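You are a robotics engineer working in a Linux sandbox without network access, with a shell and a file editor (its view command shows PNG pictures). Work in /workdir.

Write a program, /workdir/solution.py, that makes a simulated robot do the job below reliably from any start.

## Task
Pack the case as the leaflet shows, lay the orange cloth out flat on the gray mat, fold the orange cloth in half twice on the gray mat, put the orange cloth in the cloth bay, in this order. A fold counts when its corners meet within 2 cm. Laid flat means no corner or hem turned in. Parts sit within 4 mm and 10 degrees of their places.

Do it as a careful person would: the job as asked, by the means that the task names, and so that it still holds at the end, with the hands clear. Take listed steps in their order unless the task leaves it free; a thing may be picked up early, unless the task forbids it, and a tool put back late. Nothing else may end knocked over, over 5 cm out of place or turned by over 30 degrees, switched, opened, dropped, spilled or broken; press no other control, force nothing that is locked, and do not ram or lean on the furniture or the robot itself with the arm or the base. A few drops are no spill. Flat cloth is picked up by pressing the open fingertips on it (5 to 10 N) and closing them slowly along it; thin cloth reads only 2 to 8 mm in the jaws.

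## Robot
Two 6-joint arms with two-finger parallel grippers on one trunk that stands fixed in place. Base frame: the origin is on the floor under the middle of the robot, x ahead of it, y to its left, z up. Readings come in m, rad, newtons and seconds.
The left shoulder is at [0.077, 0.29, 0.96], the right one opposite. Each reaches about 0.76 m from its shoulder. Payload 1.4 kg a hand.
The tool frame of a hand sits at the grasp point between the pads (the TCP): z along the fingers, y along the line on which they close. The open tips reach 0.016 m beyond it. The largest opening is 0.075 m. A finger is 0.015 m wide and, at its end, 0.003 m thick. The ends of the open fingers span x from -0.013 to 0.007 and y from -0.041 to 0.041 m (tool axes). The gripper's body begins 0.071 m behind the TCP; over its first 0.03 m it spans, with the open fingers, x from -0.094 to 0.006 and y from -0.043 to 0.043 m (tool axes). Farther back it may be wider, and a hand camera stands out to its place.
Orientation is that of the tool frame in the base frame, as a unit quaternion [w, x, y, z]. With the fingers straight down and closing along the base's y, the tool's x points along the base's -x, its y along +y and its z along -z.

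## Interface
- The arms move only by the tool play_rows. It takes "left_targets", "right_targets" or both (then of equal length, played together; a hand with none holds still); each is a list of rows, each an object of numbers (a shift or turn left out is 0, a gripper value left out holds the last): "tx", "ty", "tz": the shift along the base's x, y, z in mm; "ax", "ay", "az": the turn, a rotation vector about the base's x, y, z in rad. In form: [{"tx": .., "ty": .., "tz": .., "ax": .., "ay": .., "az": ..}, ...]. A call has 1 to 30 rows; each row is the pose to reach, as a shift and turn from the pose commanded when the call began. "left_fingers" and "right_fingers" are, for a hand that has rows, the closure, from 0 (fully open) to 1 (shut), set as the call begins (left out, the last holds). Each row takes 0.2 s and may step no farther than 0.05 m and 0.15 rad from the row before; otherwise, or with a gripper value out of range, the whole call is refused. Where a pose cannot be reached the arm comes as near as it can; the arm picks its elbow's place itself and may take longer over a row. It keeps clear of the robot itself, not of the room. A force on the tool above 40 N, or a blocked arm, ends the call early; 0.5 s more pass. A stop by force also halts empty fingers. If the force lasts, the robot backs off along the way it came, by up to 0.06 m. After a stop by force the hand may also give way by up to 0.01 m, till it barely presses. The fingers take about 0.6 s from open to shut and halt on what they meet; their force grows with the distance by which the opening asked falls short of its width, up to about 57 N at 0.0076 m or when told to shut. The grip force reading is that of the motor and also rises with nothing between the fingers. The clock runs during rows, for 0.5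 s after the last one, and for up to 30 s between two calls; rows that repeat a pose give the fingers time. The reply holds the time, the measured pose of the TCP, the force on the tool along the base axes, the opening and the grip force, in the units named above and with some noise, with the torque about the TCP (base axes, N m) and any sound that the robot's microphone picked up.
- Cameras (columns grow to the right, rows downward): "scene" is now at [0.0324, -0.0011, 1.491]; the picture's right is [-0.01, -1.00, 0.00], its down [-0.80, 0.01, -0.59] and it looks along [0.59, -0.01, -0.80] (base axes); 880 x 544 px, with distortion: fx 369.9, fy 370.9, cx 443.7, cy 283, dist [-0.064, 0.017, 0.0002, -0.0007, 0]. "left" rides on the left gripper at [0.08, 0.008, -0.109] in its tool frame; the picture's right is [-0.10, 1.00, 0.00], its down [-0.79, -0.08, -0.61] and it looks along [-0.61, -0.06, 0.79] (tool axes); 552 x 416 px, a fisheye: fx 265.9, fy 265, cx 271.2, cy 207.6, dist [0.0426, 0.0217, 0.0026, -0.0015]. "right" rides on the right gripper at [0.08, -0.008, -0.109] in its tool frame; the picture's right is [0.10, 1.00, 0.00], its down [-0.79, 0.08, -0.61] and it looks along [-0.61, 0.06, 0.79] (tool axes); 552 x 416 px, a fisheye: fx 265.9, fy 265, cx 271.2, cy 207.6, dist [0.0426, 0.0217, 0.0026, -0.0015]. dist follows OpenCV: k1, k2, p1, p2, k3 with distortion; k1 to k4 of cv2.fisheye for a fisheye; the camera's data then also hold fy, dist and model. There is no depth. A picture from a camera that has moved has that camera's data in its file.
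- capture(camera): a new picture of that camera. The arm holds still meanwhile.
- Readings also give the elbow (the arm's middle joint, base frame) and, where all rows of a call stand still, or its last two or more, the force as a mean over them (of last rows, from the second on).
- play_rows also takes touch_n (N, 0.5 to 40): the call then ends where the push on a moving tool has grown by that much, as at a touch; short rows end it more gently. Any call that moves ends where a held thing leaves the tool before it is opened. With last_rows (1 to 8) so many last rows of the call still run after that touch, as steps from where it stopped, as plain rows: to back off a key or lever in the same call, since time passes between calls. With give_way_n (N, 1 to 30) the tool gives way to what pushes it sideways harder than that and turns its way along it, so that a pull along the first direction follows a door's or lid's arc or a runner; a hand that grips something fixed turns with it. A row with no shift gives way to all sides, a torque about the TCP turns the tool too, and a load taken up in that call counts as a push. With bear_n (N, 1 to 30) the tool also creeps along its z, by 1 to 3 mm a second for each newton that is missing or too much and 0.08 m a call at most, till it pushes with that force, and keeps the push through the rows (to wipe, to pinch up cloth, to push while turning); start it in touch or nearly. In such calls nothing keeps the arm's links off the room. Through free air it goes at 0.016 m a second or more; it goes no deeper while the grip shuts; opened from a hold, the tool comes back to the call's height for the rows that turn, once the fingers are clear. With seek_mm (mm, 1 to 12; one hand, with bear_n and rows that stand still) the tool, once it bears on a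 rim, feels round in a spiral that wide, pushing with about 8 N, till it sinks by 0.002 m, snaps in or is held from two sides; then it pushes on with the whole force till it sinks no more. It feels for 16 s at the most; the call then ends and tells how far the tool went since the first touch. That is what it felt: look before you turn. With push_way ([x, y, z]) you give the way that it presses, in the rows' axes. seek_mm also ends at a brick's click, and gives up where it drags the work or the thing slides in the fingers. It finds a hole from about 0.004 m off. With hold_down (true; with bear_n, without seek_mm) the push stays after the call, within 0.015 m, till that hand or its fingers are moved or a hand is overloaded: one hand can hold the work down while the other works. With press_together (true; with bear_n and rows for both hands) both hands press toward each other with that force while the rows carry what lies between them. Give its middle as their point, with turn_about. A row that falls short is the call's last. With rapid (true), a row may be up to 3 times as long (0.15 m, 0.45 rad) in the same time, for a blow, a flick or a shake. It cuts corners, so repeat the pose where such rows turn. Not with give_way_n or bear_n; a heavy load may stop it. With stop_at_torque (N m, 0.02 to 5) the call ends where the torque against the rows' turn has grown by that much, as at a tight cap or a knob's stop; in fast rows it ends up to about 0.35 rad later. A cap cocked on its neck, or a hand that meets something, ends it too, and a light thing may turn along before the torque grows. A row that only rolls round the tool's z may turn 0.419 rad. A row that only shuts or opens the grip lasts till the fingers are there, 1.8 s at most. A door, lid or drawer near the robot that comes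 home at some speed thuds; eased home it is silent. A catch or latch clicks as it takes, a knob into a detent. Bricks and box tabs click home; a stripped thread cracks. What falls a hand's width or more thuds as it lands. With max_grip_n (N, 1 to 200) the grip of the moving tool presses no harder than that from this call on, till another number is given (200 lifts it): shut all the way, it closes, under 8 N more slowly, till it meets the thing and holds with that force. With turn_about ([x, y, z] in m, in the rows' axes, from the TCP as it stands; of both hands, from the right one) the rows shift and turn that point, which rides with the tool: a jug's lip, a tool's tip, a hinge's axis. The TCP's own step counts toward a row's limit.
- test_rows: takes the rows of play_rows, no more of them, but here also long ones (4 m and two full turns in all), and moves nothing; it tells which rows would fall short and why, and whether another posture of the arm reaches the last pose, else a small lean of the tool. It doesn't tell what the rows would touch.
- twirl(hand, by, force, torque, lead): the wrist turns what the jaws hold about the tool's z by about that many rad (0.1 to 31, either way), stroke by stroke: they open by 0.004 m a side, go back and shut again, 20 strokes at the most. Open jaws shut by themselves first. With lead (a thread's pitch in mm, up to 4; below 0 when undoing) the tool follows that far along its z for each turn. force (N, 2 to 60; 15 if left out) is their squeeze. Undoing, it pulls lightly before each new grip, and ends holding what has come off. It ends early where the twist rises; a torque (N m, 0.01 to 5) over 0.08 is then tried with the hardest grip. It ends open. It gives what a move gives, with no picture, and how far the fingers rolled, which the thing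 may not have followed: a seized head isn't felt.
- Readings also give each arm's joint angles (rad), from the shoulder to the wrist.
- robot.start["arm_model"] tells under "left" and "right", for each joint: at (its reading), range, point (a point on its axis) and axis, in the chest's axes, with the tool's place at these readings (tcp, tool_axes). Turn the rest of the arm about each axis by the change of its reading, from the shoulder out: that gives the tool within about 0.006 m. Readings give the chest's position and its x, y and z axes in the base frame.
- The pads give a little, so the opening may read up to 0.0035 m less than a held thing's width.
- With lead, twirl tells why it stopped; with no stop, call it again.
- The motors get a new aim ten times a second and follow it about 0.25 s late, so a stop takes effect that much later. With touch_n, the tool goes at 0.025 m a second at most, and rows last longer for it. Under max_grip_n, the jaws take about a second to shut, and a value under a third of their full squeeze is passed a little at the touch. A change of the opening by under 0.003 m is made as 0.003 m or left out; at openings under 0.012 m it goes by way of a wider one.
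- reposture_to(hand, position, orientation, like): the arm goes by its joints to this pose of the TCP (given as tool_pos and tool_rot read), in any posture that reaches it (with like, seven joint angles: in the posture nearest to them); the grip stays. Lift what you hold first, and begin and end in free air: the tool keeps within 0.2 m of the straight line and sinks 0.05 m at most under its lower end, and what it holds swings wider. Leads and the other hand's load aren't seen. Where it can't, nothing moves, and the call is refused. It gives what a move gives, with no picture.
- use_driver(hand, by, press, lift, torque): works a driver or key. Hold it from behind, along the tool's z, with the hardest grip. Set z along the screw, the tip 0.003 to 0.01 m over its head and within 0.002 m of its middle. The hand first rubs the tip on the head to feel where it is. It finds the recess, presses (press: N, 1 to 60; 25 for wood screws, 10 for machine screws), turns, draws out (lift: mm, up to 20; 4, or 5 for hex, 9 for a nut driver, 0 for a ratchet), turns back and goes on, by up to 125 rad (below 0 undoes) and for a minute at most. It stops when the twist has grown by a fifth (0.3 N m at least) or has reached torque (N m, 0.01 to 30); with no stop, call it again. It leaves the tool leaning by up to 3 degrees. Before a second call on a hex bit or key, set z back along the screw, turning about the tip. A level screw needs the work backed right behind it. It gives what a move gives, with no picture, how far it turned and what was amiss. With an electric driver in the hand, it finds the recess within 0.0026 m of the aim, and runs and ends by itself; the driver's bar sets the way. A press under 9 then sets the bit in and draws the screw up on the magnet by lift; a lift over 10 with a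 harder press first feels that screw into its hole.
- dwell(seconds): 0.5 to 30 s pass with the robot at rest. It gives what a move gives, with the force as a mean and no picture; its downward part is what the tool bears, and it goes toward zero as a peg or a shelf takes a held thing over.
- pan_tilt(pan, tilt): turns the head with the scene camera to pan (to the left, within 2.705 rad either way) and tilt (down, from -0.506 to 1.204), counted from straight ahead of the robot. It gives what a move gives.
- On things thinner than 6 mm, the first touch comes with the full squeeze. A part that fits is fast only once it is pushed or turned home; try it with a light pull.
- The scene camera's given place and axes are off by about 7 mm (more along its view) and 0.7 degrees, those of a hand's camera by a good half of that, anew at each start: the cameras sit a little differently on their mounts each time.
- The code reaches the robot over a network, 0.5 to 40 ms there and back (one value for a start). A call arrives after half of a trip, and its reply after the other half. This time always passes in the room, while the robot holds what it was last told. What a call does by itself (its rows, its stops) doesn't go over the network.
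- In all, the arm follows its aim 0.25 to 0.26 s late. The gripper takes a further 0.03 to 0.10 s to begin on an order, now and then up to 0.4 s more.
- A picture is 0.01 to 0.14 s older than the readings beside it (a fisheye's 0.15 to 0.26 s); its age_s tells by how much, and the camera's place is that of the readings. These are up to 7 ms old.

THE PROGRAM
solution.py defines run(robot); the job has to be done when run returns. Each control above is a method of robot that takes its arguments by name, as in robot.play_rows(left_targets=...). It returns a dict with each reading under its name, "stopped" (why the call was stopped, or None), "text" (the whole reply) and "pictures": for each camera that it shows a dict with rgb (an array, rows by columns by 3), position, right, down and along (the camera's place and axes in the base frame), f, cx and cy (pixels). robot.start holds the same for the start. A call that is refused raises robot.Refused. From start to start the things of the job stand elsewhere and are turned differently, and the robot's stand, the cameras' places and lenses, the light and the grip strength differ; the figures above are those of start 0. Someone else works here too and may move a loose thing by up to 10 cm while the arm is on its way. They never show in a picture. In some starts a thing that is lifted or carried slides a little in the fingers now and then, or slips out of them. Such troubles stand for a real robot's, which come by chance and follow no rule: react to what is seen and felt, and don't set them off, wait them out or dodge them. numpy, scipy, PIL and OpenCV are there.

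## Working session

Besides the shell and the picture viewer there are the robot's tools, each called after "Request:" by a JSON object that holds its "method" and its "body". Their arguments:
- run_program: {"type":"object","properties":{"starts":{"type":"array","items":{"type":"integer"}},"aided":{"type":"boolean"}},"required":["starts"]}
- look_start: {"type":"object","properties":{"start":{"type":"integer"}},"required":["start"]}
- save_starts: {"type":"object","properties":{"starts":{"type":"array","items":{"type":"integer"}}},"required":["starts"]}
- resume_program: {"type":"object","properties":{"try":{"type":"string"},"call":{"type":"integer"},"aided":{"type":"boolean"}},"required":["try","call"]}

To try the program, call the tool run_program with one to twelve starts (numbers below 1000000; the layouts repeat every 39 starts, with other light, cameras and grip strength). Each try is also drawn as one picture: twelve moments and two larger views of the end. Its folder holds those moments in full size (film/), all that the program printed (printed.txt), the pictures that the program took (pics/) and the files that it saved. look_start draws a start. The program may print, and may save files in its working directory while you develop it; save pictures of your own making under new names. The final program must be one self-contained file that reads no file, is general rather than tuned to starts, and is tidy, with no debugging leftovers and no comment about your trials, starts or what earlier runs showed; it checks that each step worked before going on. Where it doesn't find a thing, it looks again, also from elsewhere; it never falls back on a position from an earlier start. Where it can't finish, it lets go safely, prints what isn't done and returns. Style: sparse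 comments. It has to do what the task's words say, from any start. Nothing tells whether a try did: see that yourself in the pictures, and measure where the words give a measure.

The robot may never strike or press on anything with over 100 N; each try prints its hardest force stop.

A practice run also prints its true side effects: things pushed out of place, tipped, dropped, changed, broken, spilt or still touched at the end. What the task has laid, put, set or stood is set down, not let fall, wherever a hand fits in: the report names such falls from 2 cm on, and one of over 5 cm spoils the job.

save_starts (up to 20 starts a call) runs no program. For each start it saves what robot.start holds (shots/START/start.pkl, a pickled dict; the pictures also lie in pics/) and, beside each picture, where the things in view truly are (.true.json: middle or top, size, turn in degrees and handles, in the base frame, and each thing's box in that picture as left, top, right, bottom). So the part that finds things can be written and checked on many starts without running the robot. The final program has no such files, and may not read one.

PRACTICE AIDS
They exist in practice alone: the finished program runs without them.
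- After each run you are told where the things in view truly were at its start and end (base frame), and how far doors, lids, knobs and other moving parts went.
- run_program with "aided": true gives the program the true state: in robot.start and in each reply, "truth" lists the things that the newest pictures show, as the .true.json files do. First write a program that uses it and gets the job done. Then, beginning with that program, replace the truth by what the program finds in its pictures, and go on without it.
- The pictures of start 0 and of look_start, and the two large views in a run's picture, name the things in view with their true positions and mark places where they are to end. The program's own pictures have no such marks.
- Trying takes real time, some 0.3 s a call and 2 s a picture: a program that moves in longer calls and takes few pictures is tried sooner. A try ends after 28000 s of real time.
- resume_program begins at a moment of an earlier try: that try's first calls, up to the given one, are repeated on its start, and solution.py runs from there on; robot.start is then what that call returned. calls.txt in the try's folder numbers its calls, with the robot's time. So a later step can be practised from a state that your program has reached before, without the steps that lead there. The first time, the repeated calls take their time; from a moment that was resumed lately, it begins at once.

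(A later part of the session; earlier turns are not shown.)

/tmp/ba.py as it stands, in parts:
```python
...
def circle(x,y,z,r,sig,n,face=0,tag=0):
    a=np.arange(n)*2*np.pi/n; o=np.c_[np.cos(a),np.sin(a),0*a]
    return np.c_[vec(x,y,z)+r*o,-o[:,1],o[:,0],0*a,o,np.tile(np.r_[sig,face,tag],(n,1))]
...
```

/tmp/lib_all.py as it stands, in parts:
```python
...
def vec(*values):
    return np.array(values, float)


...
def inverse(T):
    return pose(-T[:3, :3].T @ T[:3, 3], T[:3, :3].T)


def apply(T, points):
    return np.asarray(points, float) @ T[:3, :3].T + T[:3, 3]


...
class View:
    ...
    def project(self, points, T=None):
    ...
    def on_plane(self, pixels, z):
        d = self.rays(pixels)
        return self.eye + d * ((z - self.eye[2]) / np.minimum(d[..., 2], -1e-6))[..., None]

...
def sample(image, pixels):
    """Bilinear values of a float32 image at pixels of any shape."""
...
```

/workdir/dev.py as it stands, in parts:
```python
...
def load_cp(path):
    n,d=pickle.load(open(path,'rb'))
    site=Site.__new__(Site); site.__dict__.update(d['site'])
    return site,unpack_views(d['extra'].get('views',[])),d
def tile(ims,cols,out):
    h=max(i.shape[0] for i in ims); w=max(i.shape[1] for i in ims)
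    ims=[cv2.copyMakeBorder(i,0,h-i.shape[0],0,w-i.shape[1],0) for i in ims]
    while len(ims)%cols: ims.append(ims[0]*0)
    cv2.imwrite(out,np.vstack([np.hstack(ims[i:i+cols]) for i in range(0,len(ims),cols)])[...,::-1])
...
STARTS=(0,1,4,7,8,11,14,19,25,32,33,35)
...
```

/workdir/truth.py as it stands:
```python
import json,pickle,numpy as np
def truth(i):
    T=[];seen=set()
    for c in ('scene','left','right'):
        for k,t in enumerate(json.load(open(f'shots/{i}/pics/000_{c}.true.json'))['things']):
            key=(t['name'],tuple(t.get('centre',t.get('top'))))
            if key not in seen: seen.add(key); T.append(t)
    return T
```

```bash
cd /workdir && cat src/b_edges.py && cat src/e_find.py
```

```text
# An edge is a row of: point, tangent, outward way, change of tones going outward (zero: any), facing.
# It shows where the eye is on its outward side (facing 1), on its inward side (-1) or always (0).
BRIGHTER, DARKER, LESS_RED, GREENER, ANY = (1, 0, 0), (-1, 0, 0), (0, -3, 0), (0, 0, 6), (0, 0, 0)
TONE_WEIGHTS = np.array([1, 3, 3], np.float32)


def line_edge(a, b, outward, change, count, facing=0):
    a, b = np.asarray(a, float), np.asarray(b, float)
    along = (np.arange(count)[:, None] + 0.5) / count
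    return np.c_[a + (b - a) * along, np.tile(np.r_[unit(b - a), outward, change, facing], (count, 1))]


def ring_edge(centre, radius, change, count, facing=0):
    angle = np.arange(count) * 2 * np.pi / count
    out = np.c_[np.cos(angle), np.sin(angle), 0 * angle]
    return np.c_[centre + radius * out, np.cross(UP, out), out, np.tile(np.r_[change, facing], (count, 1))]


def box_edges(centre, half, z, change, step, facing=0):
    (x, y), (a, b) = centre, half
    sides = []
    for s in (-1, 1):
        sides.append(line_edge((x + s * a, y - 0.9 * b, z), (x + s * a, y + 0.9 * b, z), (s, 0, 0), change,
                               int(1.8 * b / step), facing))
        sides.append(line_edge((x - 0.9 * a, y + s * b, z), (x + 0.9 * a, y + s * b, z), (0, s, 0), change,
                               int(1.8 * a / step), facing))
    return np.vstack(sides)


def placed(edges, T):
    R = T[:3, :3].T
    return np.c_[apply(T, edges[:, :3]), edges[:, 3:6] @ R, edges[:, 6:9] @ R, edges[:, 9:]]


def shown(view, edges):
    """The edges that the view should show, their pixels and their outward normals in the picture."""
    pixels = view.project(edges[:, :3])
    keep = view.sees(pixels, 5) & (edges[:, 12] * np.sum((view.eye - edges[:, :3]) * edges[:, 6:9], 1) >= 0)
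    edges, pixels = edges[keep], pixels[keep]
    tangent = unit(view.project(edges[:, :3] + 1e-4 * edges[:, 3:6]) - pixels)
    normal = np.c_[-tangent[:, 1], tangent[:, 0]]
    way = np.sum(normal * (view.project(edges[:, :3] + 1e-4 * edges[:, 6:9]) - pixels), 1)
    return edges, pixels, normal * np.where(way < 0, -1, 1)[:, None]


def pixel_rates(view, points, pivot):
    """How the points' pixels move with a nudge of their body about the pivot: (n, 2, 6)."""
    pixels = view.project(points)
    shift = np.stack([view.project(points + 1e-5 * axis) - pixels for axis in np.eye(3)], -1) / 1e-5
    return np.concatenate([shift, np.cross((points - pivot)[:, None], shift)], -1)


def contrast(slope, change):
    """Strength of the edges, given the tones' slopes going outward."""
    return np.where(change.any(-1), np.sum(slope * change, -1), np.linalg.norm(slope * TONE_WEIGHTS, axis=-1))


def snap(view, edges, pixels, normal, reach):
    """The pixel where each edge truly is within reach, and how sure that is."""
    steps = np.arange(-reach - 1, reach + 1.01, 0.5)
    tangent = np.c_[normal[:, 1], -normal[:, 0]]
    probes = (pixels[:, None, None] + steps[:, None, None] * normal[:, None, None]
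              + vec(-1, 0, 1)[:, None] * tangent[:, None, None])
    profile = sample(view.tones(0.8), probes).mean(2)
    profile[..., 0] /= profile[..., 0].mean(1, keepdims=True)
    strength = contrast(profile[:, 2:] - profile[:, :-2], edges[:, None, 9:12])
    steps = steps[1:-1]
    best = np.argmax((strength * np.exp(-0.5 * (steps / reach) ** 2))[:, 1:-1], 1) + 1
    before, peak, after = (strength[np.arange(len(best)), best + k] for k in (-1, 0, 1))
    found = (peak >= before) & (peak >= after) & (peak > 0.03)
    offset = np.where(found, steps[best] + 0.25 * (before - after) / np.minimum(before - 2 * peak + after, -1e-9), 0)
    return pixels + offset[:, None] * normal, found * np.minimum(peak / 0.1, 1.0)


def traced(view, edges):
    """The edges that the view shows clearly, each moved to just where it shows."""
    edges, pixels, normal = shown(view, edges)
    found, sure = snap(view, edges, pixels, normal, 2)
    points = view.eye + view.rays(found) * np.linalg.norm(edges[:, :3] - view.eye, axis=1, keepdims=True)
    return np.c_[points, edges[:, 3:]][sure > 0.5]


def slopes(image):
    image = np.dstack([np.log(image[..., 0]), image[..., 1:]])
    return cv2.Sobel(image, -1, 1, 0) / 8, cv2.Sobel(image, -1, 0, 1) / 8


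def search_pose(views, edges_of, T, cov, draws=2500):
    """A rough pose of a body: random trials from cov, narrowed down round by round."""
    rng = np.random.default_rng(0)
    start, spread, prior = T, cov, np.linalg.inv(cov)
    for blur in (3.0, 2.0, 1.5):
        steps = rng.standard_normal((draws, 6)) @ np.linalg.cholesky(spread).T
        steps[0] = 0
        away = steps + gap(start, T)
        score = -0.3 * np.sum(away @ prior * away, 1)
        for view in views:
            edges, pixels, normal = shown(view, edges_of(T, view))
            pick = np.linspace(0, len(edges) - 1, min(len(edges), 130)).astype(int)
            edges, pixels, normal = edges[pick], pixels[pick], normal[pick]
            if len(edges):
                moved = pixels + np.tensordot(steps, pixel_rates(view, edges[:, :3], T[:3, 3]), (1, 2))
                across, down = slopes(view.tones(blur))
                slope = sample(across, moved) * normal[:, :1] + sample(down, moved) * normal[:, 1:]
                score += (np.tanh(contrast(slope, edges[:, 9:12]) * blur / 0.1) * view.sees(moved, 0)).sum(1)
        best = steps[np.argsort(-score)[:25]]
        T = nudged(T, best[0])
        spread = 0.5 * np.cov(best.T) + 0.02 * spread
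        draws = max(draws // 2, 500)
    return T


class Fit:
    """The pose of a body, fitted to its edges in some views, near a prior pose with covariance cov."""

    def __init__(self, views, edges_of, T, cov, reaches=(5, 3, 2), prior=None, trust=1.0):
        prior, stiffness = T if prior is None else prior, np.linalg.inv(cov)
        self.information, self.matched, self.expected = np.zeros((6, 6)), 0.0, 0
        for reach in reaches:
            pairs = []
            for view in views:
                edges, pixels, normal = shown(view, edges_of(T, view))
                if len(edges):
                    pairs.append((view, apply(inverse(T), edges[:, :3]), normal,
                                  *snap(view, edges, pixels, normal, reach)))
            for _ in range(3 if pairs else 0):
                rows, misses, weights = [], [], []
                for view, own, normal, found, sure in pairs:
                    points = apply(T, own)
                    rows.append(np.einsum("nk,nkj->nj", normal, pixel_rates(view, points, T[:3, 3])))
                    misses.append(np.sum((found - view.project(points)) * normal, 1))
                    weights.append(sure)
                J, miss, sure = np.vstack(rows), np.concatenate(misses), np.concatenate(weights)
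                weight = trust * sure / (1 + (miss / (0.4 * reach)) ** 2) ** 2 / (0.25 * reach) ** 2
                self.information = J.T @ (J * weight[:, None])
                T = nudged(T, np.linalg.solve(self.information + stiffness,
                                              J.T @ (weight * miss) + stiffness @ gap(T, prior)))
                self.matched, self.expected = float(np.sum(sure * (np.abs(miss) < 0.8))), len(miss)
        self.T, self.share = T, self.matched / max(self.expected, 1)
        self.cov = np.linalg.inv(self.information + stiffness)


def spread(shift, turn):
    """Covariance of a pose from its spreads in place and in turn, each one number or three."""
    return np.diag(np.r_[np.ones(3) * shift, np.ones(3) * turn] ** 2)


def from_above(view, image, z, xs, ys):
    """The image redrawn on a level plane, and which of those points the view sees."""
    X, Y = np.meshgrid(xs, ys, indexing="ij")
    pixels = view.project(np.stack([X, Y, np.full_like(X, z)], -1))
    return sample(image, pixels), view.sees(pixels)


def find_flat(view, edges):
    """The place and turn on the table at which a flat body's edges fit best."""
    step, pad = 0.004, 75
    xs, ys = np.arange(-0.15, 1.05, step), np.arange(-0.95, 0.95, step)
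    image, seen = from_above(view, view.tones(1.5), np.median(edges[:, 2]), xs, ys)
    along_y, along_x = (s * seen[..., None] for s in slopes(cv2.GaussianBlur(image, (0, 0), 0.8)))
    best = (-np.inf, None)
    for yaw in np.arange(-0.6, 0.61, 0.04):
        score, maps = 0.0, {}
        for edge in placed(edges[::3], pose(np.zeros(3), rot_z(yaw))):
            angle = round(np.arctan2(edge[7], edge[6]) / 0.4) * 0.4
            key = (angle, *edge[9:12])
            if key not in maps:
                slope = along_x * np.float32(np.cos(angle)) + along_y * np.float32(np.sin(angle))
                maps[key] = np.tanh(slope @ edge[9:12].astype(np.float32) / 0.05)
            i, j = np.round(edge[:2] / step).astype(int) + pad
            score = score + maps[key][i:i + len(xs) - 2 * pad, j:j + len(ys) - 2 * pad]
        i, j = np.unravel_index(np.argmax(score), score.shape)
        if score[i, j] > best[0]:
            best = (score[i, j], pose((xs[i + pad], ys[j + pad], 0.0), rot_z(yaw)))
    return best[1]


# The fixtures, each about its own middle, at their heights over the floor.
TABLE_Z, BOARD_Z, BAY_Z, FOAM_Z, RIM_Z = 0.740, 0.749, 0.753, 0.7703, 0.7728
MAT_HALF, BOARD_HALF, CASE_HALF = vec(0.18, 0.20), vec(0.16, 0.185), vec(0.1555, 0.1026)
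TABLE, TABLE_HALF = vec(0.123, -0.14), vec(0.327, 0.597)
POCKETS = {"cleaner bottle": (-0.0555, 0.0698, 0.0176), "oil bottle": (-0.0555, 0.0179, 0.0126),
           "swab tube": (-0.0555, -0.0310, 0.0151), "head brush": (-0.0555, -0.0760, 0.0111)}
TALL_PEG, SHORT_PEG, PEG_RADIUS = vec(-0.1183, 0.0671, 0.799), vec(-0.1183, 0.0073, 0.783), 0.010
SLOT, SLOT_HALF = vec(-0.1184, -0.0581), vec(0.0118, 0.0347)
FOAM, FOAM_HALF = vec(-0.0888, 0.0), vec(0.0634, 0.0994)
BAY, BAY_HALF = vec(0.063, 0.0), vec(0.088, 0.098)
FIXTURES = {
    "case": np.vstack(
        [ring_edge(vec(x, y, FOAM_Z), r, BRIGHTER, 28) for x, y, r in POCKETS.values()]
        + [box_edges(SLOT, SLOT_HALF, FOAM_Z, BRIGHTER, 0.0035),
           box_edges(FOAM, FOAM_HALF, FOAM_Z, DARKER, 0.007),
           box_edges((0.0, 0.0), CASE_HALF, RIM_Z, BRIGHTER, 0.009, -1)]),
    "board": np.vstack([box_edges((0.0, 0.0), BOARD_HALF, BOARD_Z, LESS_RED, 0.008, -1),
                        box_edges((0.0, 0.0), BOARD_HALF, TABLE_Z, LESS_RED, 0.008, 1)]),
    "mat": box_edges((0.0, 0.0), MAT_HALF, TABLE_Z, GREENER, 0.01),
}


class Site:
    """Where the case, its board and the mat are. Everything else is measured against them."""

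    def __init__(self, view):
        self.poses = {name: find_flat(view, edges) for name, edges in FIXTURES.items()}
        for reaches in ((6, 4, 3), (3, 2), (2,)):
            shares = self.adjust([view], reaches)
        self.found = min(shares.values()) > 0.2

    def adjust(self, views, reaches=(3, 2), doubt=spread(0.012, 0.015)):
        """Fits the fixtures' places and the views' poses to one another; returns how well each fixture shows."""
        pivot = pose(apply(self.poses["case"], TABLE_Z * UP))
        size, cov, flat = 3 * len(self.poses), spread(0.01, 0.03), np.eye(6)[:, [0, 1, 5]]
        H = np.diag(np.r_[np.tile([1e4, 1e4, 1e3], len(self.poses)), np.tile(1 / np.diag(doubt), len(views))])
        g, shares = np.zeros(len(H)), dict.fromkeys(self.poses, 0.0)
        for (b, name), (v, view) in itertools.product(enumerate(self.poses), enumerate(views)):
            edges = placed(self.own_edges(name, view), inverse(pivot) @ self.poses[name])
            fit = Fit([view], lambda T, _: placed(edges, T), pivot, cov, reaches)
            if fit.matched > 12:
                A = np.zeros((6, len(H)))
                A[:, 3 * b:3 * b + 3], A[:, size + 6 * v:size + 6 * v + 6] = flat, -np.eye(6)
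                H += A.T @ fit.information @ A
                g += A.T @ np.linalg.solve(fit.cov, gap(pivot, fit.T))
                shares[name] = max(shares[name], fit.share)
        steps = np.linalg.solve(H, g)
        for b, name in enumerate(self.poses):
            self.poses[name] = nudged(pivot, flat @ steps[3 * b:3 * b + 3]) @ inverse(pivot) @ self.poses[name]
        for view, step in zip(views, steps[size:].reshape(-1, 6)):
            view.T = nudged(pivot, step) @ inverse(pivot) @ view.T
        return shares

    def own_edges(self, name, view):
        edges = FIXTURES[name]
        if name == "case":
            return edges
        points = apply(self.poses[name], edges[:, :3])
        sight = points + (view.eye - points) * ((RIM_Z - points[:, 2]) / (view.eye[2] - points[:, 2]))[:, None]
        return edges[~self.within("case", points, CASE_HALF + 0.006) & ~self.within("case", sight, CASE_HALF + 0.003)]

    def within(self, name, points, half):
        return (np.abs(apply(inverse(self.poses[name]), points)[..., :2]) < half).all(-1)

    def on_table(self, points, margin=0.0):
        own = apply(inverse(self.poses["mat"]), points)[..., :2]
        return (np.abs(own - TABLE) < TABLE_HALF - margin).all(-1)

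    def locate(self, view, pivot, cov, reaches=(4, 3, 2), search=False):
        """Moves the view's camera to where the fixtures' edges say it is; cov is its doubt about the pivot."""
        T = pose(pivot)
        edges = np.vstack([placed(self.own_edges(name, view), inverse(T) @ P) for name, P in self.poses.items()])

        def edges_of(moved, _):
            return placed(edges, moved)

        fit = Fit([view], edges_of, search_pose([view], edges_of, T, cov) if search else T, cov, reaches, T)
        fit.good = fit.matched > 30 and fit.share > 0.25
        if fit.good:
            view.T = T @ inverse(fit.T) @ view.T
        return fit

    def floor(self, points):
        """Height of what lies under these points."""
        z = np.where(self.within("board", points, BOARD_HALF), BOARD_Z, TABLE_Z)
        z = np.where(self.within("case", points, CASE_HALF), RIM_Z, z)
        own = apply(inverse(self.poses["case"]), points)[..., :2]
        z = np.where((np.abs(own - FOAM) < FOAM_HALF).all(-1), FOAM_Z, z)
        return np.where((np.abs(own - BAY) < BAY_HALF).all(-1), BAY_Z, z)


# Colours of faces that look up, in white light: log brightness, log red/green, log blue/green; spreads of the last two.
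PAINTS = {
    "amber": (5.0, 0.40, -0.72, 0.12, 0.25), "black": (4.1, 0.05, -0.08, 0.18, 0.2),
    "blue": (4.8, -0.21, 0.26, 0.1, 0.11), "brown": (4.35, 0.28, -0.30, 0.1, 0.1),
    "cream": (5.35, 0.05, -0.12, 0.08, 0.12), "green": (4.62, -0.47, -0.39, 0.22, 0.1),
    "purple": (4.8, 0.2, 0.4, 0.1, 0.16), "red": (4.68, 0.77, -0.17, 0.24, 0.1),
    "sky": (5.2, -0.15, 0.14, 0.08, 0.08), "steel": (5.2, 0.04, -0.04, 0.09, 0.09),
    "tan": (5.0, 0.17, -0.35, 0.1, 0.1), "white": (5.35, 0.02, -0.06, 0.06, 0.07),
    "table": (4.64, -0.18, -0.155, 0.06, 0.05), "board": (5.04, 0.17, -0.315, 0.04, 0.05),
    "mat": (4.72, 0.0, 0.0, 0.035, 0.035), "case": (4.45, 0.0, 0.0, 0.035, 0.035)}
GROUNDS = ("table", "board", "mat", "case")
SIDE_LIGHT, CLUTTER = vec(-0.65, 0.04, -0.1), 0.05


def density(shade, paint, aside=0.0):
    """How likely a paint looks like this; aside runs from 0 for a face that looks up to 1 for an upright one."""
    paint, aside = np.asarray(paint, np.float32), np.asarray(aside, np.float32)
    power, volume = 0.0, 15.7
    for k, width in enumerate((0.28 + 0.14 * aside, paint[..., 3] + 0.02 * aside, paint[..., 4] + 0.03 * aside)):
        power = power + ((shade[..., k] - paint[..., k] - np.float32(SIDE_LIGHT[k]) * aside) / width) ** 2
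        volume = volume * width
    return np.exp(-0.5 * power) / volume


def shades(view, site):
    """The picture in the measures of PAINTS, balanced on the fixtures; how likely it is bare ground; and the room."""
    if view.shades is None:
        log = np.log(cv2.GaussianBlur(view.rgb.astype(np.float32), (0, 0), 0.8) + 8)
        image = np.dstack([log.mean(2), log[..., 0] - log[..., 1], log[..., 2] - log[..., 1]])
        pixels = np.dstack(np.meshgrid(np.arange(1.5, view.width, 4), np.arange(1.5, view.height, 4)))
        points, rim = view.on_plane(pixels, TABLE_Z), view.on_plane(pixels, RIM_Z)
        beyond = ~site.on_table(points)
        ground = np.select([site.within("case", rim, CASE_HALF) | site.within("case", points, CASE_HALF),
                            site.within("board", points, BOARD_HALF), site.within("mat", points, MAT_HALF)], [3, 1, 2])
        known = view.sees(pixels) & ~beyond & (apply(inverse(site.poses["case"]), points)[..., 0] < 0.18)
        if known.any():
            expected = np.array([PAINTS[name][:3] for name in GROUNDS])[ground[known]]
            image -= np.median(sample(image, pixels[known]) - expected, 0)

        def enlarged(mask):
            return cv2.resize(cv2.dilate(mask.astype(np.float32), np.ones((3, 3))), (view.width, view.height))

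        bare = sum(density(image, PAINTS[name]) * (0.01 + enlarged(ground == k)) for k, name in enumerate(GROUNDS))
        view.shades = np.dstack([image, bare / 2, enlarged(beyond)])
    return view.shades


def odds(shade, paint, aside):
    """From -1 where a pixel shows ground to 1 where it shows the paint."""
    ratio = (density(shade, paint, aside) + CLUTTER) / (shade[..., 3] + CLUTTER)
    return np.clip(np.log(ratio) / 3, -1, 1 - 0.85 * shade[..., 4])


def likeness(views, site, shape, poses, every=1, above=0.0):
    """How well the views show the shape's colours at each of the poses, and how many views' worth of it is in sight."""
    poses = np.asarray(poses, np.float32).reshape(-1, 4, 4)
    turn = poses[:, :3, :3].transpose(0, 2, 1)
    points, normals = shape.skin[::every] @ turn + poses[:, None, :3, 3], shape.normals[::every] @ turn
    paints = np.array([PAINTS[name] for name in shape.skin_paints[::every]])
    counted = (normals[..., 2] > (0.7 if isinstance(shape, Block) else -2)) & (points[..., 2] > above)
    total, sight = 0.0, 0.0
    for view in views:
        pixels = view.project(points)
        weight = np.maximum(np.sum(normals * unit(view.eye - points), -1) - 0.15, 0) * counted
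        weight *= view.sees(pixels) / (weight.sum(1, keepdims=True) + 1e-6)
        score = odds(sample(shades(view, site), pixels), paints, np.minimum(1 - normals[..., 2], 1))
        total, sight = total + np.sum(weight * score, 1), sight + weight.sum(1)
    return total / (sight + 0.3), sight


class Sighting:
    """A part's pose, fitted to its edges near a guess, and a score of how well the views bear it out."""

    def __init__(self, views, site, shape, T, cov, reaches=(4, 3, 2), search=False, above=0.0):
        middle = pose(shape.height / 2 * UP)

        def edges_of(M, view):
            edges = shape.edges(M @ inverse(middle), view)
            return edges[edges[:, 2] > above]

        start = search_pose(views, edges_of, T @ middle, cov, 1200) if search else T @ middle
        self.fit = Fit(views, edges_of, start, cov, reaches, T @ middle, 0.06)
        self.T, self.centre = self.fit.T @ inverse(middle), self.fit.T[:3, 3]
        self.colour, self.sight = (float(v[0]) for v in likeness(views, site, shape, self.T, above=above))
        self.score = min(self.colour, 0.5 + 0.2 * self.colour) + self.fit.share


def settled(site, shape, T):
    """The ways in which the part could rest near this pose, flat or tipped over an edge, each with its doubt."""
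    axis = int(np.argmax(np.abs(T[2, :3])))
    upright = axis == 2 or isinstance(shape, Block)
    up = T[:3, axis] * np.sign(T[2, axis]) if upright else unit(UP - T[2, 2] * T[:3, 2])
    centre = apply(T, shape.height / 2 * UP)
    flat = pose(centre, rot(unit(np.cross(up, UP)) * np.arccos(min(up[2], 1))) @ T[:3, :3])
    hull = apply(flat, shape.hull - shape.height / 2 * UP)
    hull = hull[hull[:, 2] < hull[:, 2].min() + 0.002]
    slants = np.mgrid[-0.44:0.45:0.04, -0.44:0.45:0.04].reshape(2, -1).T
    lifts = np.max(site.floor(hull) - hull[:, 2] - slants @ (hull - centre)[:, :2].T, 1)
    ways = []
    rests = {(lifts[k], *slants[k]) for weight in 0.003 * np.vstack([np.eye(2), -np.eye(2)])
             for k in [np.argmin(lifts + slants @ weight)]} | {(site.floor(centre) - hull[:, 2].min(), 0.0, 0.0)}
    for lift, along_x, along_y in np.unique(np.round(list(rests), 4), axis=0):
        tipped = np.hypot(along_x, along_y) > 0.01
        rest = nudged(flat, vec(0, 0, lift, along_y, -along_x, 0)) @ pose(-shape.height / 2 * UP)
        tilt = 0.05 if tipped else 0.004 if upright else 0.02
        ways.append((rest, spread((0.004, 0.004, 0.002 if tipped else 0.0005), (tilt, tilt, 0.15))))
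    return ways


def sight_near(views, site, shape, T, search=True):
    """The best sighting of a part that rests near this pose."""
    for reaches in ((4, 3), (3, 2)):
        sighting = max((Sighting(views, site, shape, *way, reaches, search) for way in settled(site, shape, T)),
                       key=lambda s: s.score)
        T, search = sighting.T, False
    return sighting


def seek(views, site, shape, spots):
    """Sightings of a part at or near these spots of the table, the best first."""
    rng = np.random.default_rng(0)
    presence, sight = 0.0, 0.3
    for view in views:
        pixels = view.project(spots + 0.014 * UP)
        shade, seen = sample(shades(view, site), pixels), view.sees(pixels)
        presence = presence + seen * np.max([odds(shade, PAINTS[p], 0.4) for p in set(shape.skin_paints)], 0)
        sight = sight + seen
    order = np.argsort(-presence / sight)
    seeds = spots[order[apart(spots[order, :2], 0.02)]]
    sightings = []
    for rest, period in shape.rests():
        def poses_of(rows):
            T = np.tile(np.eye(4), (len(rows), 1, 1))
            T[:, :3, :3] = Rotation.from_rotvec(rows[:, 2:] * UP).as_matrix()
            T[:, :2, 3] = rows[:, :2]
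            T[:, 2, 3] = site.floor(T[:, :3, 3])
            return T @ rest

        rows = np.c_[seeds[:, :2], np.zeros(len(seeds))]
        for scatter, count in ((0.012, 5000 if period else 1500), (0.005, 1200), (0.002, 800)):
            rows = np.vstack([rows, rows[rng.integers(len(rows), size=count)]
                              + rng.standard_normal((count, 3)) * scatter * (1, 1, 30 * bool(period))])
            rows[:, 2] += rng.uniform(0, period, len(rows)) * (scatter > 0.01)
            rows = rows[np.argsort(-likeness(views, site, shape, poses_of(rows), 3 if scatter > 0.004 else 1)[0])]
            ends = np.c_[rows[:, :2], np.cos(rows[:, 2:]) * 0.02, np.sin(rows[:, 2:]) * 0.02]
            rows = rows[apart(ends if period > np.pi else rows[:, :2], 0.03, 20)]
        scores = likeness(views, site, shape, poses_of(rows[:5]))[0]
        sightings += [sight_near(views, site, shape, T, False) for T in poses_of(rows[:5])[scores > 0.15]]
    sightings.sort(key=lambda sighting: -sighting.score)
    sightings += [sight_near(views, site, shape, sighting.T) for sighting in sightings[:2]]
    return sorted(sightings, key=lambda sighting: -sighting.score)


def apart(points, distance, most=40):
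    """Indices of the first points that keep this distance from all that were taken before them."""
    taken, free = [], np.ones(len(points), bool)
    while free.any() and len(taken) < most:
        taken.append(int(np.argmax(free)))
        free &= np.linalg.norm(points - points[taken[-1]], axis=1) > distance
    return taken


def table_spots(site, x=(-0.2, 0.21), y=(-0.41, -0.11)):
    spots = apply(site.poses["case"], np.mgrid[x[0]:x[1]:0.004, y[0]:y[1]:0.004, :1].reshape(3, -1).T)
    spots[:, 2] = site.floor(spots)
    return spots
```

```bash
cd /workdir && cat dev.py; cat shots/0/pics/000_scene.true.json | python3 -c "
import json,sys
d=json.load(sys.stdin)
for t in (d if isinstance(d,list) else d.get('things',d)):
    print(json.dumps(t)[:900])
" | grep -i -E 'cloth|mat|bay' ; ls v | head -50
```

```text
import sys,glob,pickle,time,os
src=''.join(open(f).read() for f in sorted(glob.glob('/workdir/src/[a-y]_*.py')))
open('/tmp/lib_all.py','w').write(src)
exec(compile(src,'/tmp/lib_all.py','exec'))
np.set_printoptions(precision=4,suppress=True,linewidth=200)
from truth import truth
def unpack_views(ds):
    out=[]
    for d in ds:
        v=View.__new__(View); v.__dict__.update(d); v._tones={}; v.shades=None; out.append(v)
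    return out
def load_cp(path):
    n,d=pickle.load(open(path,'rb'))
    site=Site.__new__(Site); site.__dict__.update(d['site'])
    return site,unpack_views(d['extra'].get('views',[])),d
def tile(ims,cols,out):
    h=max(i.shape[0] for i in ims); w=max(i.shape[1] for i in ims)
    ims=[cv2.copyMakeBorder(i,0,h-i.shape[0],0,w-i.shape[1],0) for i in ims]
    while len(ims)%cols: ims.append(ims[0]*0)
    cv2.imwrite(out,np.vstack([np.hstack(ims[i:i+cols]) for i in range(0,len(ims),cols)])[...,::-1])
TRUE_NAMES={'head cleaner bottle':'cleaner bottle'}
def true_parts(s,site,T=None):
    T=T or truth(s%39); C=site.poses['case']; off=-vec(*[t for t in truth(s%39) if t['name']=='tape care case'][0]['centre'][:2],0)
    out={}
    for t in T:
        n=TRUE_NAMES.get(t['name'],t['name'])
        if n=='leader roll': n='red leader roll' if 'red leader roll' not in out else 'green leader roll'
        if n in SHAPES and n not in out: out[n]=(apply(C,t['centre']+off),np.radians(t['yaw'])+rotvec(C[:3,:3])[2],t['tilt'])
    return out
STARTS=(0,1,4,7,8,11,14,19,25,32,33,35)
def log(*a):
    if os.environ.get('L'): print(*a)
class FakeRobot:
    Refused=RuntimeError
    def __init__(s,start): s.start=start
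def load_rig(path):
    site,views,d=load_cp(path); rig=Rig(FakeRobot(d['start'])); rig.site=site; rig.scene_fix=d['fix']
    for k,a in rig.arms.items(): a.__dict__.update(d['arms'][k])
    return rig,views,d
{"name": "orange cloth", "centre": [0.459, 0.244, 0.753], "corners": [[0.539, 0.15, 0.746], [0.507, 0.333, 0.758], [0.447, 0.353, 0.746], [0.407, 0.147, 0.769]], "top_z": 0.791, "own_corners": [[0.447, 0.353, 0.746], [0.47, 0.293, 0.741], [0.539, 0.15, 0.746], [0.383, 0.254, 0.741]], "lies_open": 0.29, "box": [287, 296, 380, 359]}
{"name": "gray mat", "top": [0.445, 0.14, 0.74], "size": [0.4, 0.36], "yaw": -90.0}
{"name": "cloth bay", "top": [0.508, -0.182, 0.753], "size": [0.196, 0.176], "yaw": -90.0}
a.png
an0_1.png
an0_2.png
an5_1.png
an5_2.png
b.png
c.png
c0.png
c1.png
dbg.py
det.py
plan.py
```

View /workdir/v/a.png

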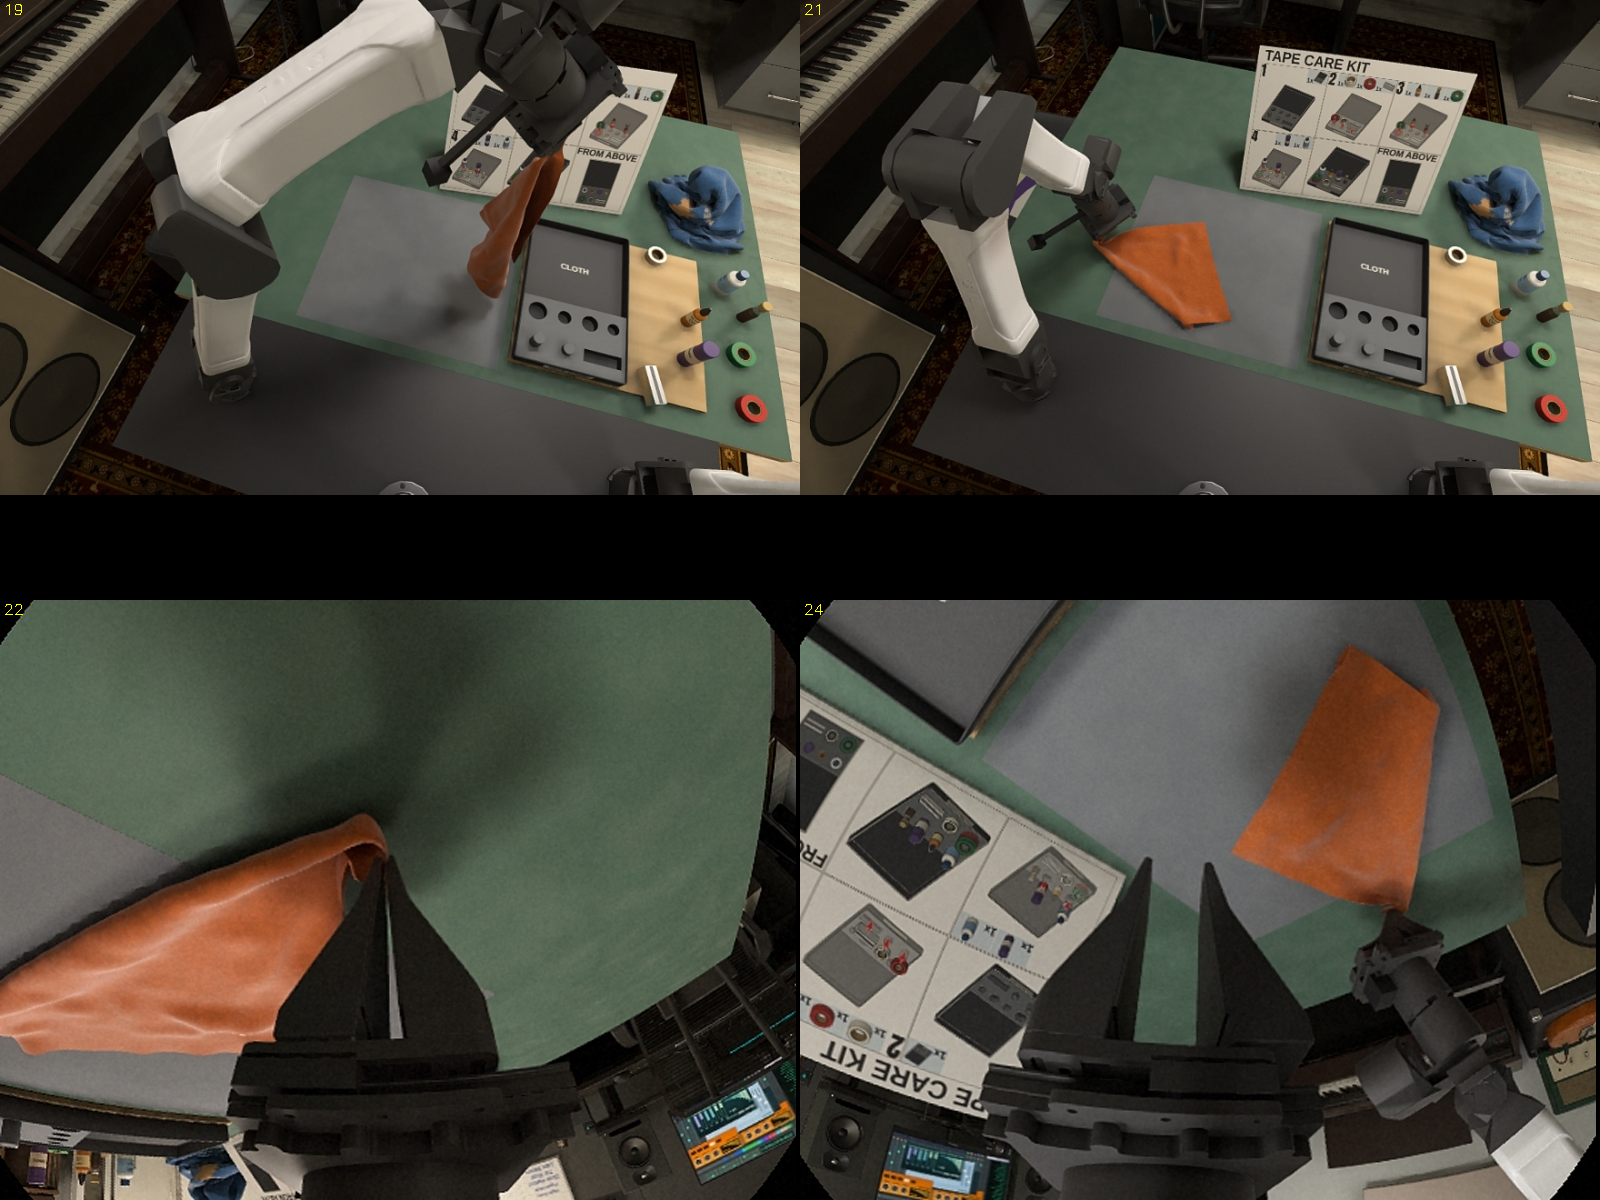

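```bash
cd /workdir && cat > /tmp/top.py <<'EOF'
from dev import *
ims=[]
for s in STARTS:
    site,views,d=load_cp('runs/008_start%d/cp_cal.pkl'%s)
    v=views[0]; M=site.poses['mat']
    xs=np.arange(0.2,-0.2,-0.001); ys=np.arange(0.25,-0.15,-0.001)
    X,Y=np.meshgrid(xs,ys,indexing='ij'); P=apply(M,np.stack([X,Y,np.full_like(X,0.745)],-1))
    im=sample(v.rgb.astype(np.float32),v.project(P)).astype(np.uint8).copy()
    T=truth(s); m=[t for t in T if t['name']=='gray mat'][0]['top']; c=[t for t in T if t['name']=='orange cloth'][0]
    for k,p in enumerate(c['own_corners']):
        q=vec(*p)-(m[0],m[1],0); q=apply(inverse(M),v.on_plane(v.project(apply(M,q)),0.745))
        u=(int((0.25-q[1])*1000),int((0.2-q[0])*1000)); cv2.circle(im,u,3,(0,255,255),1); cv2.putText(im,'%d:%d'%(k,round((p[2]-.74)*1000)),(u[0]+4,u[1]),0,0.4,(255,255,0))
    cv2.putText(im,'%d mat %.3f %.2f open %.2f'%(s,m[0],m[1],c['lies_open']),(2,12),0,0.45,(255,255,0))
    ims.append(im)
tile(ims,4,'v/a.png')
EOF
./py.sh /tmp/top.py; cat py.sh; cat last.sh
```

```text
#!/bin/bash
cd /workdir; export OMP_NUM_THREADS=1 OPENBLAS_NUM_THREADS=1 OPENCV_FOR_THREADS_NUM=1; PYTHONPATH=$PYTHONPATH:/workdir exec python3 "$@"
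ls -d /workdir/runs/* | sort | tail -${1:-1}
```

View /workdir/v/a.png

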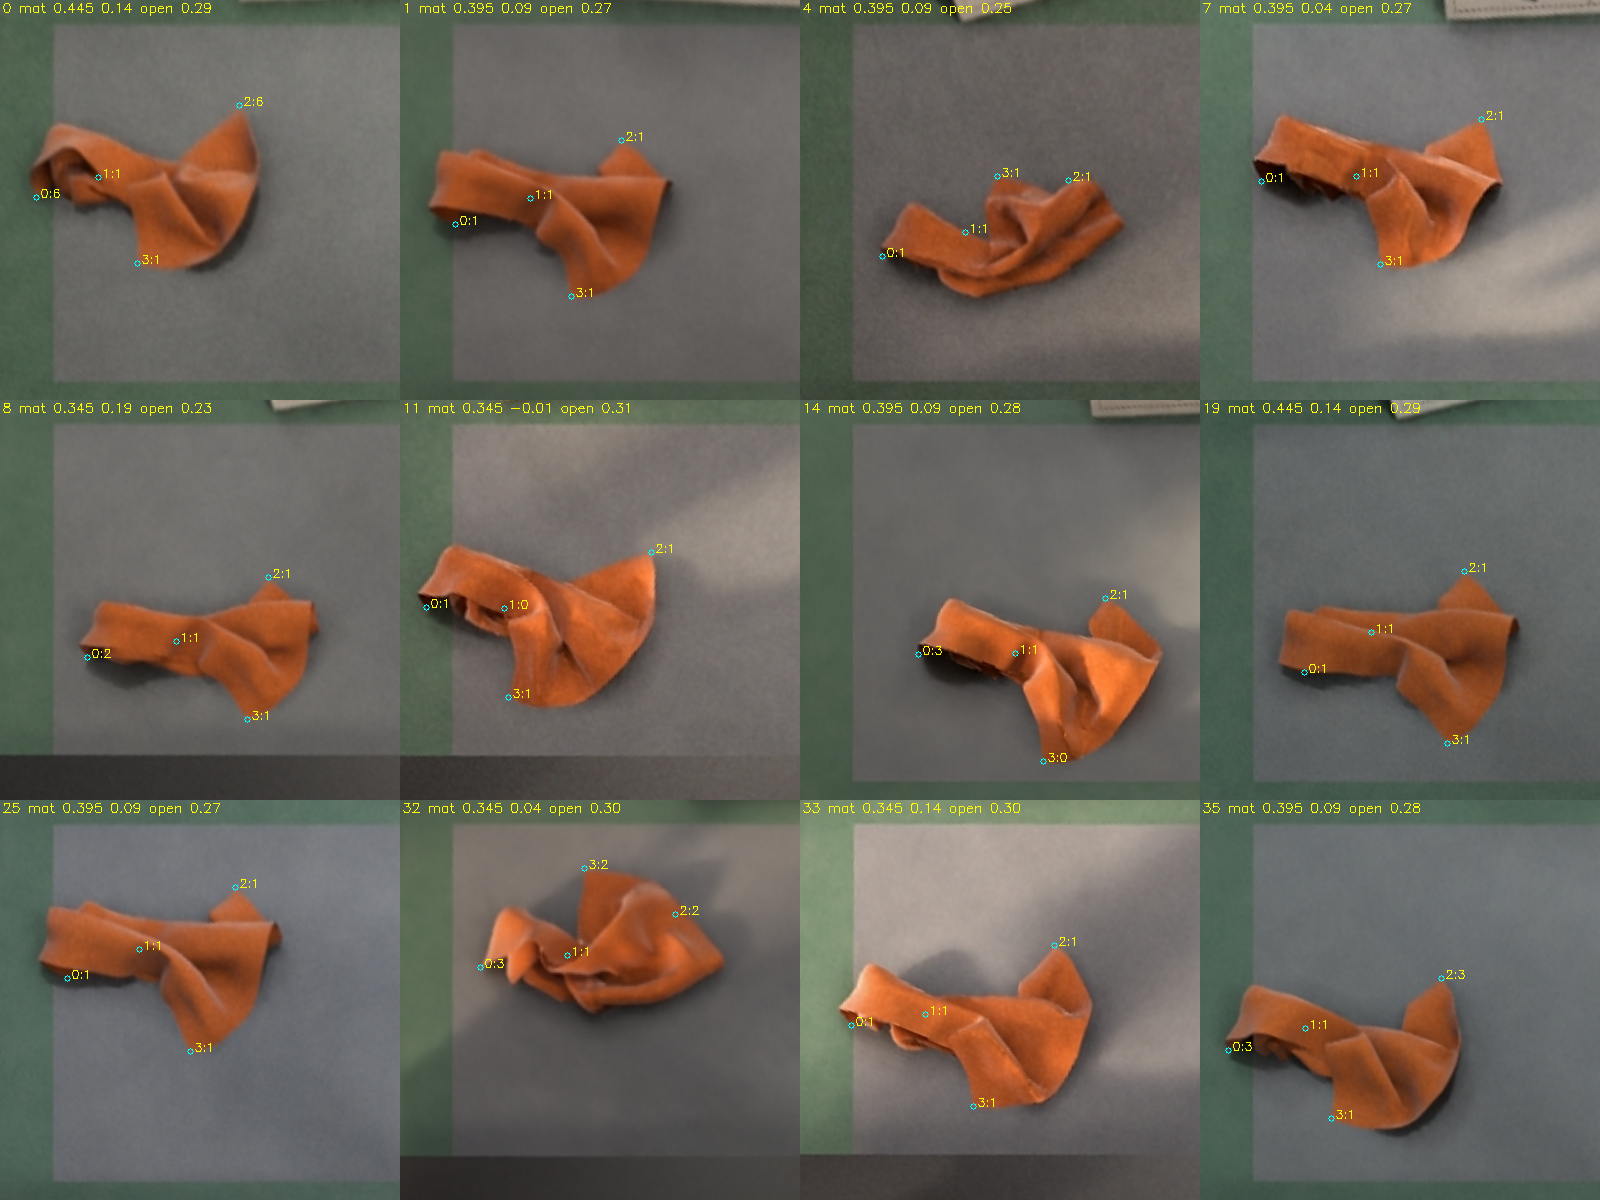

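```bash
cd /workdir && sed -n 1,75p src/f_plan.py; grep -n "max_grip_n" src/*.py; cat rsheet.py
```

```text
PAD = vec(-0.002, 0.0, 0.009)
# A finger along tool z, from its root to its tip: z, how far it spans toward -x, its thickness.
FINGER_SIZE = np.array([[-0.078, -0.050, -0.012, TIP], [-0.094, -0.065, -0.030, -0.008], [0.028, 0.023, 0.0076, 0.003]])
CLEAR_Z = 0.86


def outside(*gaps):
    gaps = np.array(gaps)
    return np.linalg.norm(np.maximum(gaps, 0), axis=0) + np.minimum(gaps.max(0), 0)


def hand_gap(points, width):
    """Distances of points in the tool's frame from the fingers, the gripper's body, the wrist and the camera."""
    x, y, z = points.T
    span, thickness = (np.interp(z, FINGER_SIZE[0], size) for size in FINGER_SIZE[1:])
    out = np.abs(y) - width / 2
    return np.min([outside(0.75 * (span - x), x - 0.006, -out, 0.9 * (out - thickness), z - TIP, -0.078 - z),
                   outside(-0.094 - x, x - 0.006, np.abs(y) - 0.05, z + 0.068, -0.135 - z),
                   outside(np.hypot(x + 0.044, y) - 0.04, z + 0.1, -0.26 - z),
                   np.sqrt((x - np.clip(x, 0, 0.086)) ** 2 + y ** 2 + (z + 0.116) ** 2) - 0.018], 0)


def hand_outline(width):
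    """Points of the hand that could touch a floor, in the tool's frame."""
    z = np.linspace(-0.078, TIP, 12)
    span, thickness = (np.interp(z, FINGER_SIZE[0], size) for size in FINGER_SIZE[1:])
    fingers = [np.c_[x, side * (width / 2 + out), z] for x in (span, 0 * z + 0.006) for side in (-1, 1)
               for out in (0 * z, thickness)]
    camera = [(0.086 + 0.017 * np.sin(a), y, 0.017 * np.cos(a) - 0.116) for a in (0, 0.8, 1.6) for y in (-0.02, 0.02)]
    return np.vstack(fingers + [camera, list(itertools.product((-0.094,), (-0.04, 0.04), (-0.07, -0.135)))])


class Room:
    """What the hand has to keep clear of."""

    def __init__(self, site, bodies=()):
        self.site = site
        y, z = np.mgrid[-0.39:0.5:0.015, 0:0.27:0.015].reshape(2, -1)
        keep = (y > -0.13) | ((y < -0.16) & (z < 0.13))
        leaflet_and_shirt = np.c_[np.where(y > -0.13, 0.18 + 0.36 * z, 0.2 + 0.5 * z), y, TABLE_Z + z][keep]
        pegs = [ring_edge(top, PEG_RADIUS, ANY, 12)[:, :3] for top in (TALL_PEG, SHORT_PEG)]
        stand = np.vstack([np.mgrid[0.04:0.166:0.0125, -0.44:0.441:0.011, 0.863:0.864].reshape(3, -1).T,
                           np.mgrid[0.165:0.166, -0.44:0.441:0.011, 0.815:0.86:0.012].reshape(3, -1).T])
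        self.points = np.vstack([apply(site.poses["case"], np.vstack([leaflet_and_shirt, *pegs])), stand, *bodies])

    def clearance(self, T, width, near=None):
        """How far the hand at this pose stays from things, and how far above its least height over the floor."""
        points = self.points if near is None else near
        outline = hand_outline(width)
        low = apply(T, outline) - (0.0025 + 0.04 * np.maximum(-outline[:, 2:], 0)) * UP
        low = low[low[:, 2] < RIM_Z + 0.01]
        around = low + 0.003 * np.array([[[1, 1, 0]], [[1, -1, 0]], [[-1, 1, 0]], [[-1, -1, 0]]])
        return (np.min(hand_gap(apply(inverse(T), points), width), initial=0.05),
                np.min(low[:, 2] - self.site.floor(around), initial=0.01))

    def around(self, point, reach=0.2):
        return self.points[np.linalg.norm(self.points - point, axis=1) < reach]


def lifted(T, width, load=None, z=CLEAR_Z):
    """The pose straight above at which the hand and its load (points in the tool's frame) stay over this height."""
    points = hand_outline(width) if load is None else np.vstack([hand_outline(width), load])
    return shifted(T, max(0.0, z - apply(T, points)[:, 2].min()) * UP)


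class Grasp:
    """A way to hold a part: the tool's pose in the part's frame."""

    def __init__(self, point, axes, width, cost=0.0):
        self.T, self.width, self.cost = pose(point, axes) @ pose(-PAD), width, cost
        self.opening = min(width + 0.02, OPEN)
        self.letting_go = min(width + 0.012, OPEN)

import sys,cv2,pickle,numpy as np
# rsheet.py run out cols size call[:x0,y0,x1,y1] ...   (call numbers as in log.txt, from rec.pkl; env OFF = first call of a resumed run)
import os
run,out,cols,size=sys.argv[1],sys.argv[2],int(sys.argv[3]),int(sys.argv[4]); off=int(os.environ.get('OFF',0))
start,rec=pickle.load(open(run+'/rec.pkl','rb')); ims=[]; crop=None
args=sys.argv[5:]
if args and args[0]=='all': args=[str(i+1+off)+(args[1] if len(args)>1 else '') for i,r in enumerate(rec) if r[0]=='capture']
for n in args:
    if ':' in n: n,c=n.split(':'); crop=list(map(int,c.split(','))) if c else None
    im=list(rec[int(n)-1-off][2]['pictures'].values())[0]['rgb'][...,::-1]
    if crop: im=im[crop[1]:crop[3],crop[0]:crop[2]]
    h=size*3//4; s=min(size/im.shape[1],h/im.shape[0]); im=cv2.resize(np.ascontiguousarray(im),None,fx=s,fy=s,interpolation=cv2.INTER_AREA if s<1 else cv2.INTER_CUBIC)
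    o=np.zeros((h,size,3),np.uint8); o[:im.shape[0],:im.shape[1]]=im[:h,:size]; cv2.putText(o,n,(3,14),0,.5,(0,255,255),1); ims.append(o)
while len(ims)%cols: ims.append(ims[0]*0)
cv2.imwrite(out,np.vstack([np.hstack(ims[i:i+cols]) for i in range(0,len(ims),cols)]))
```

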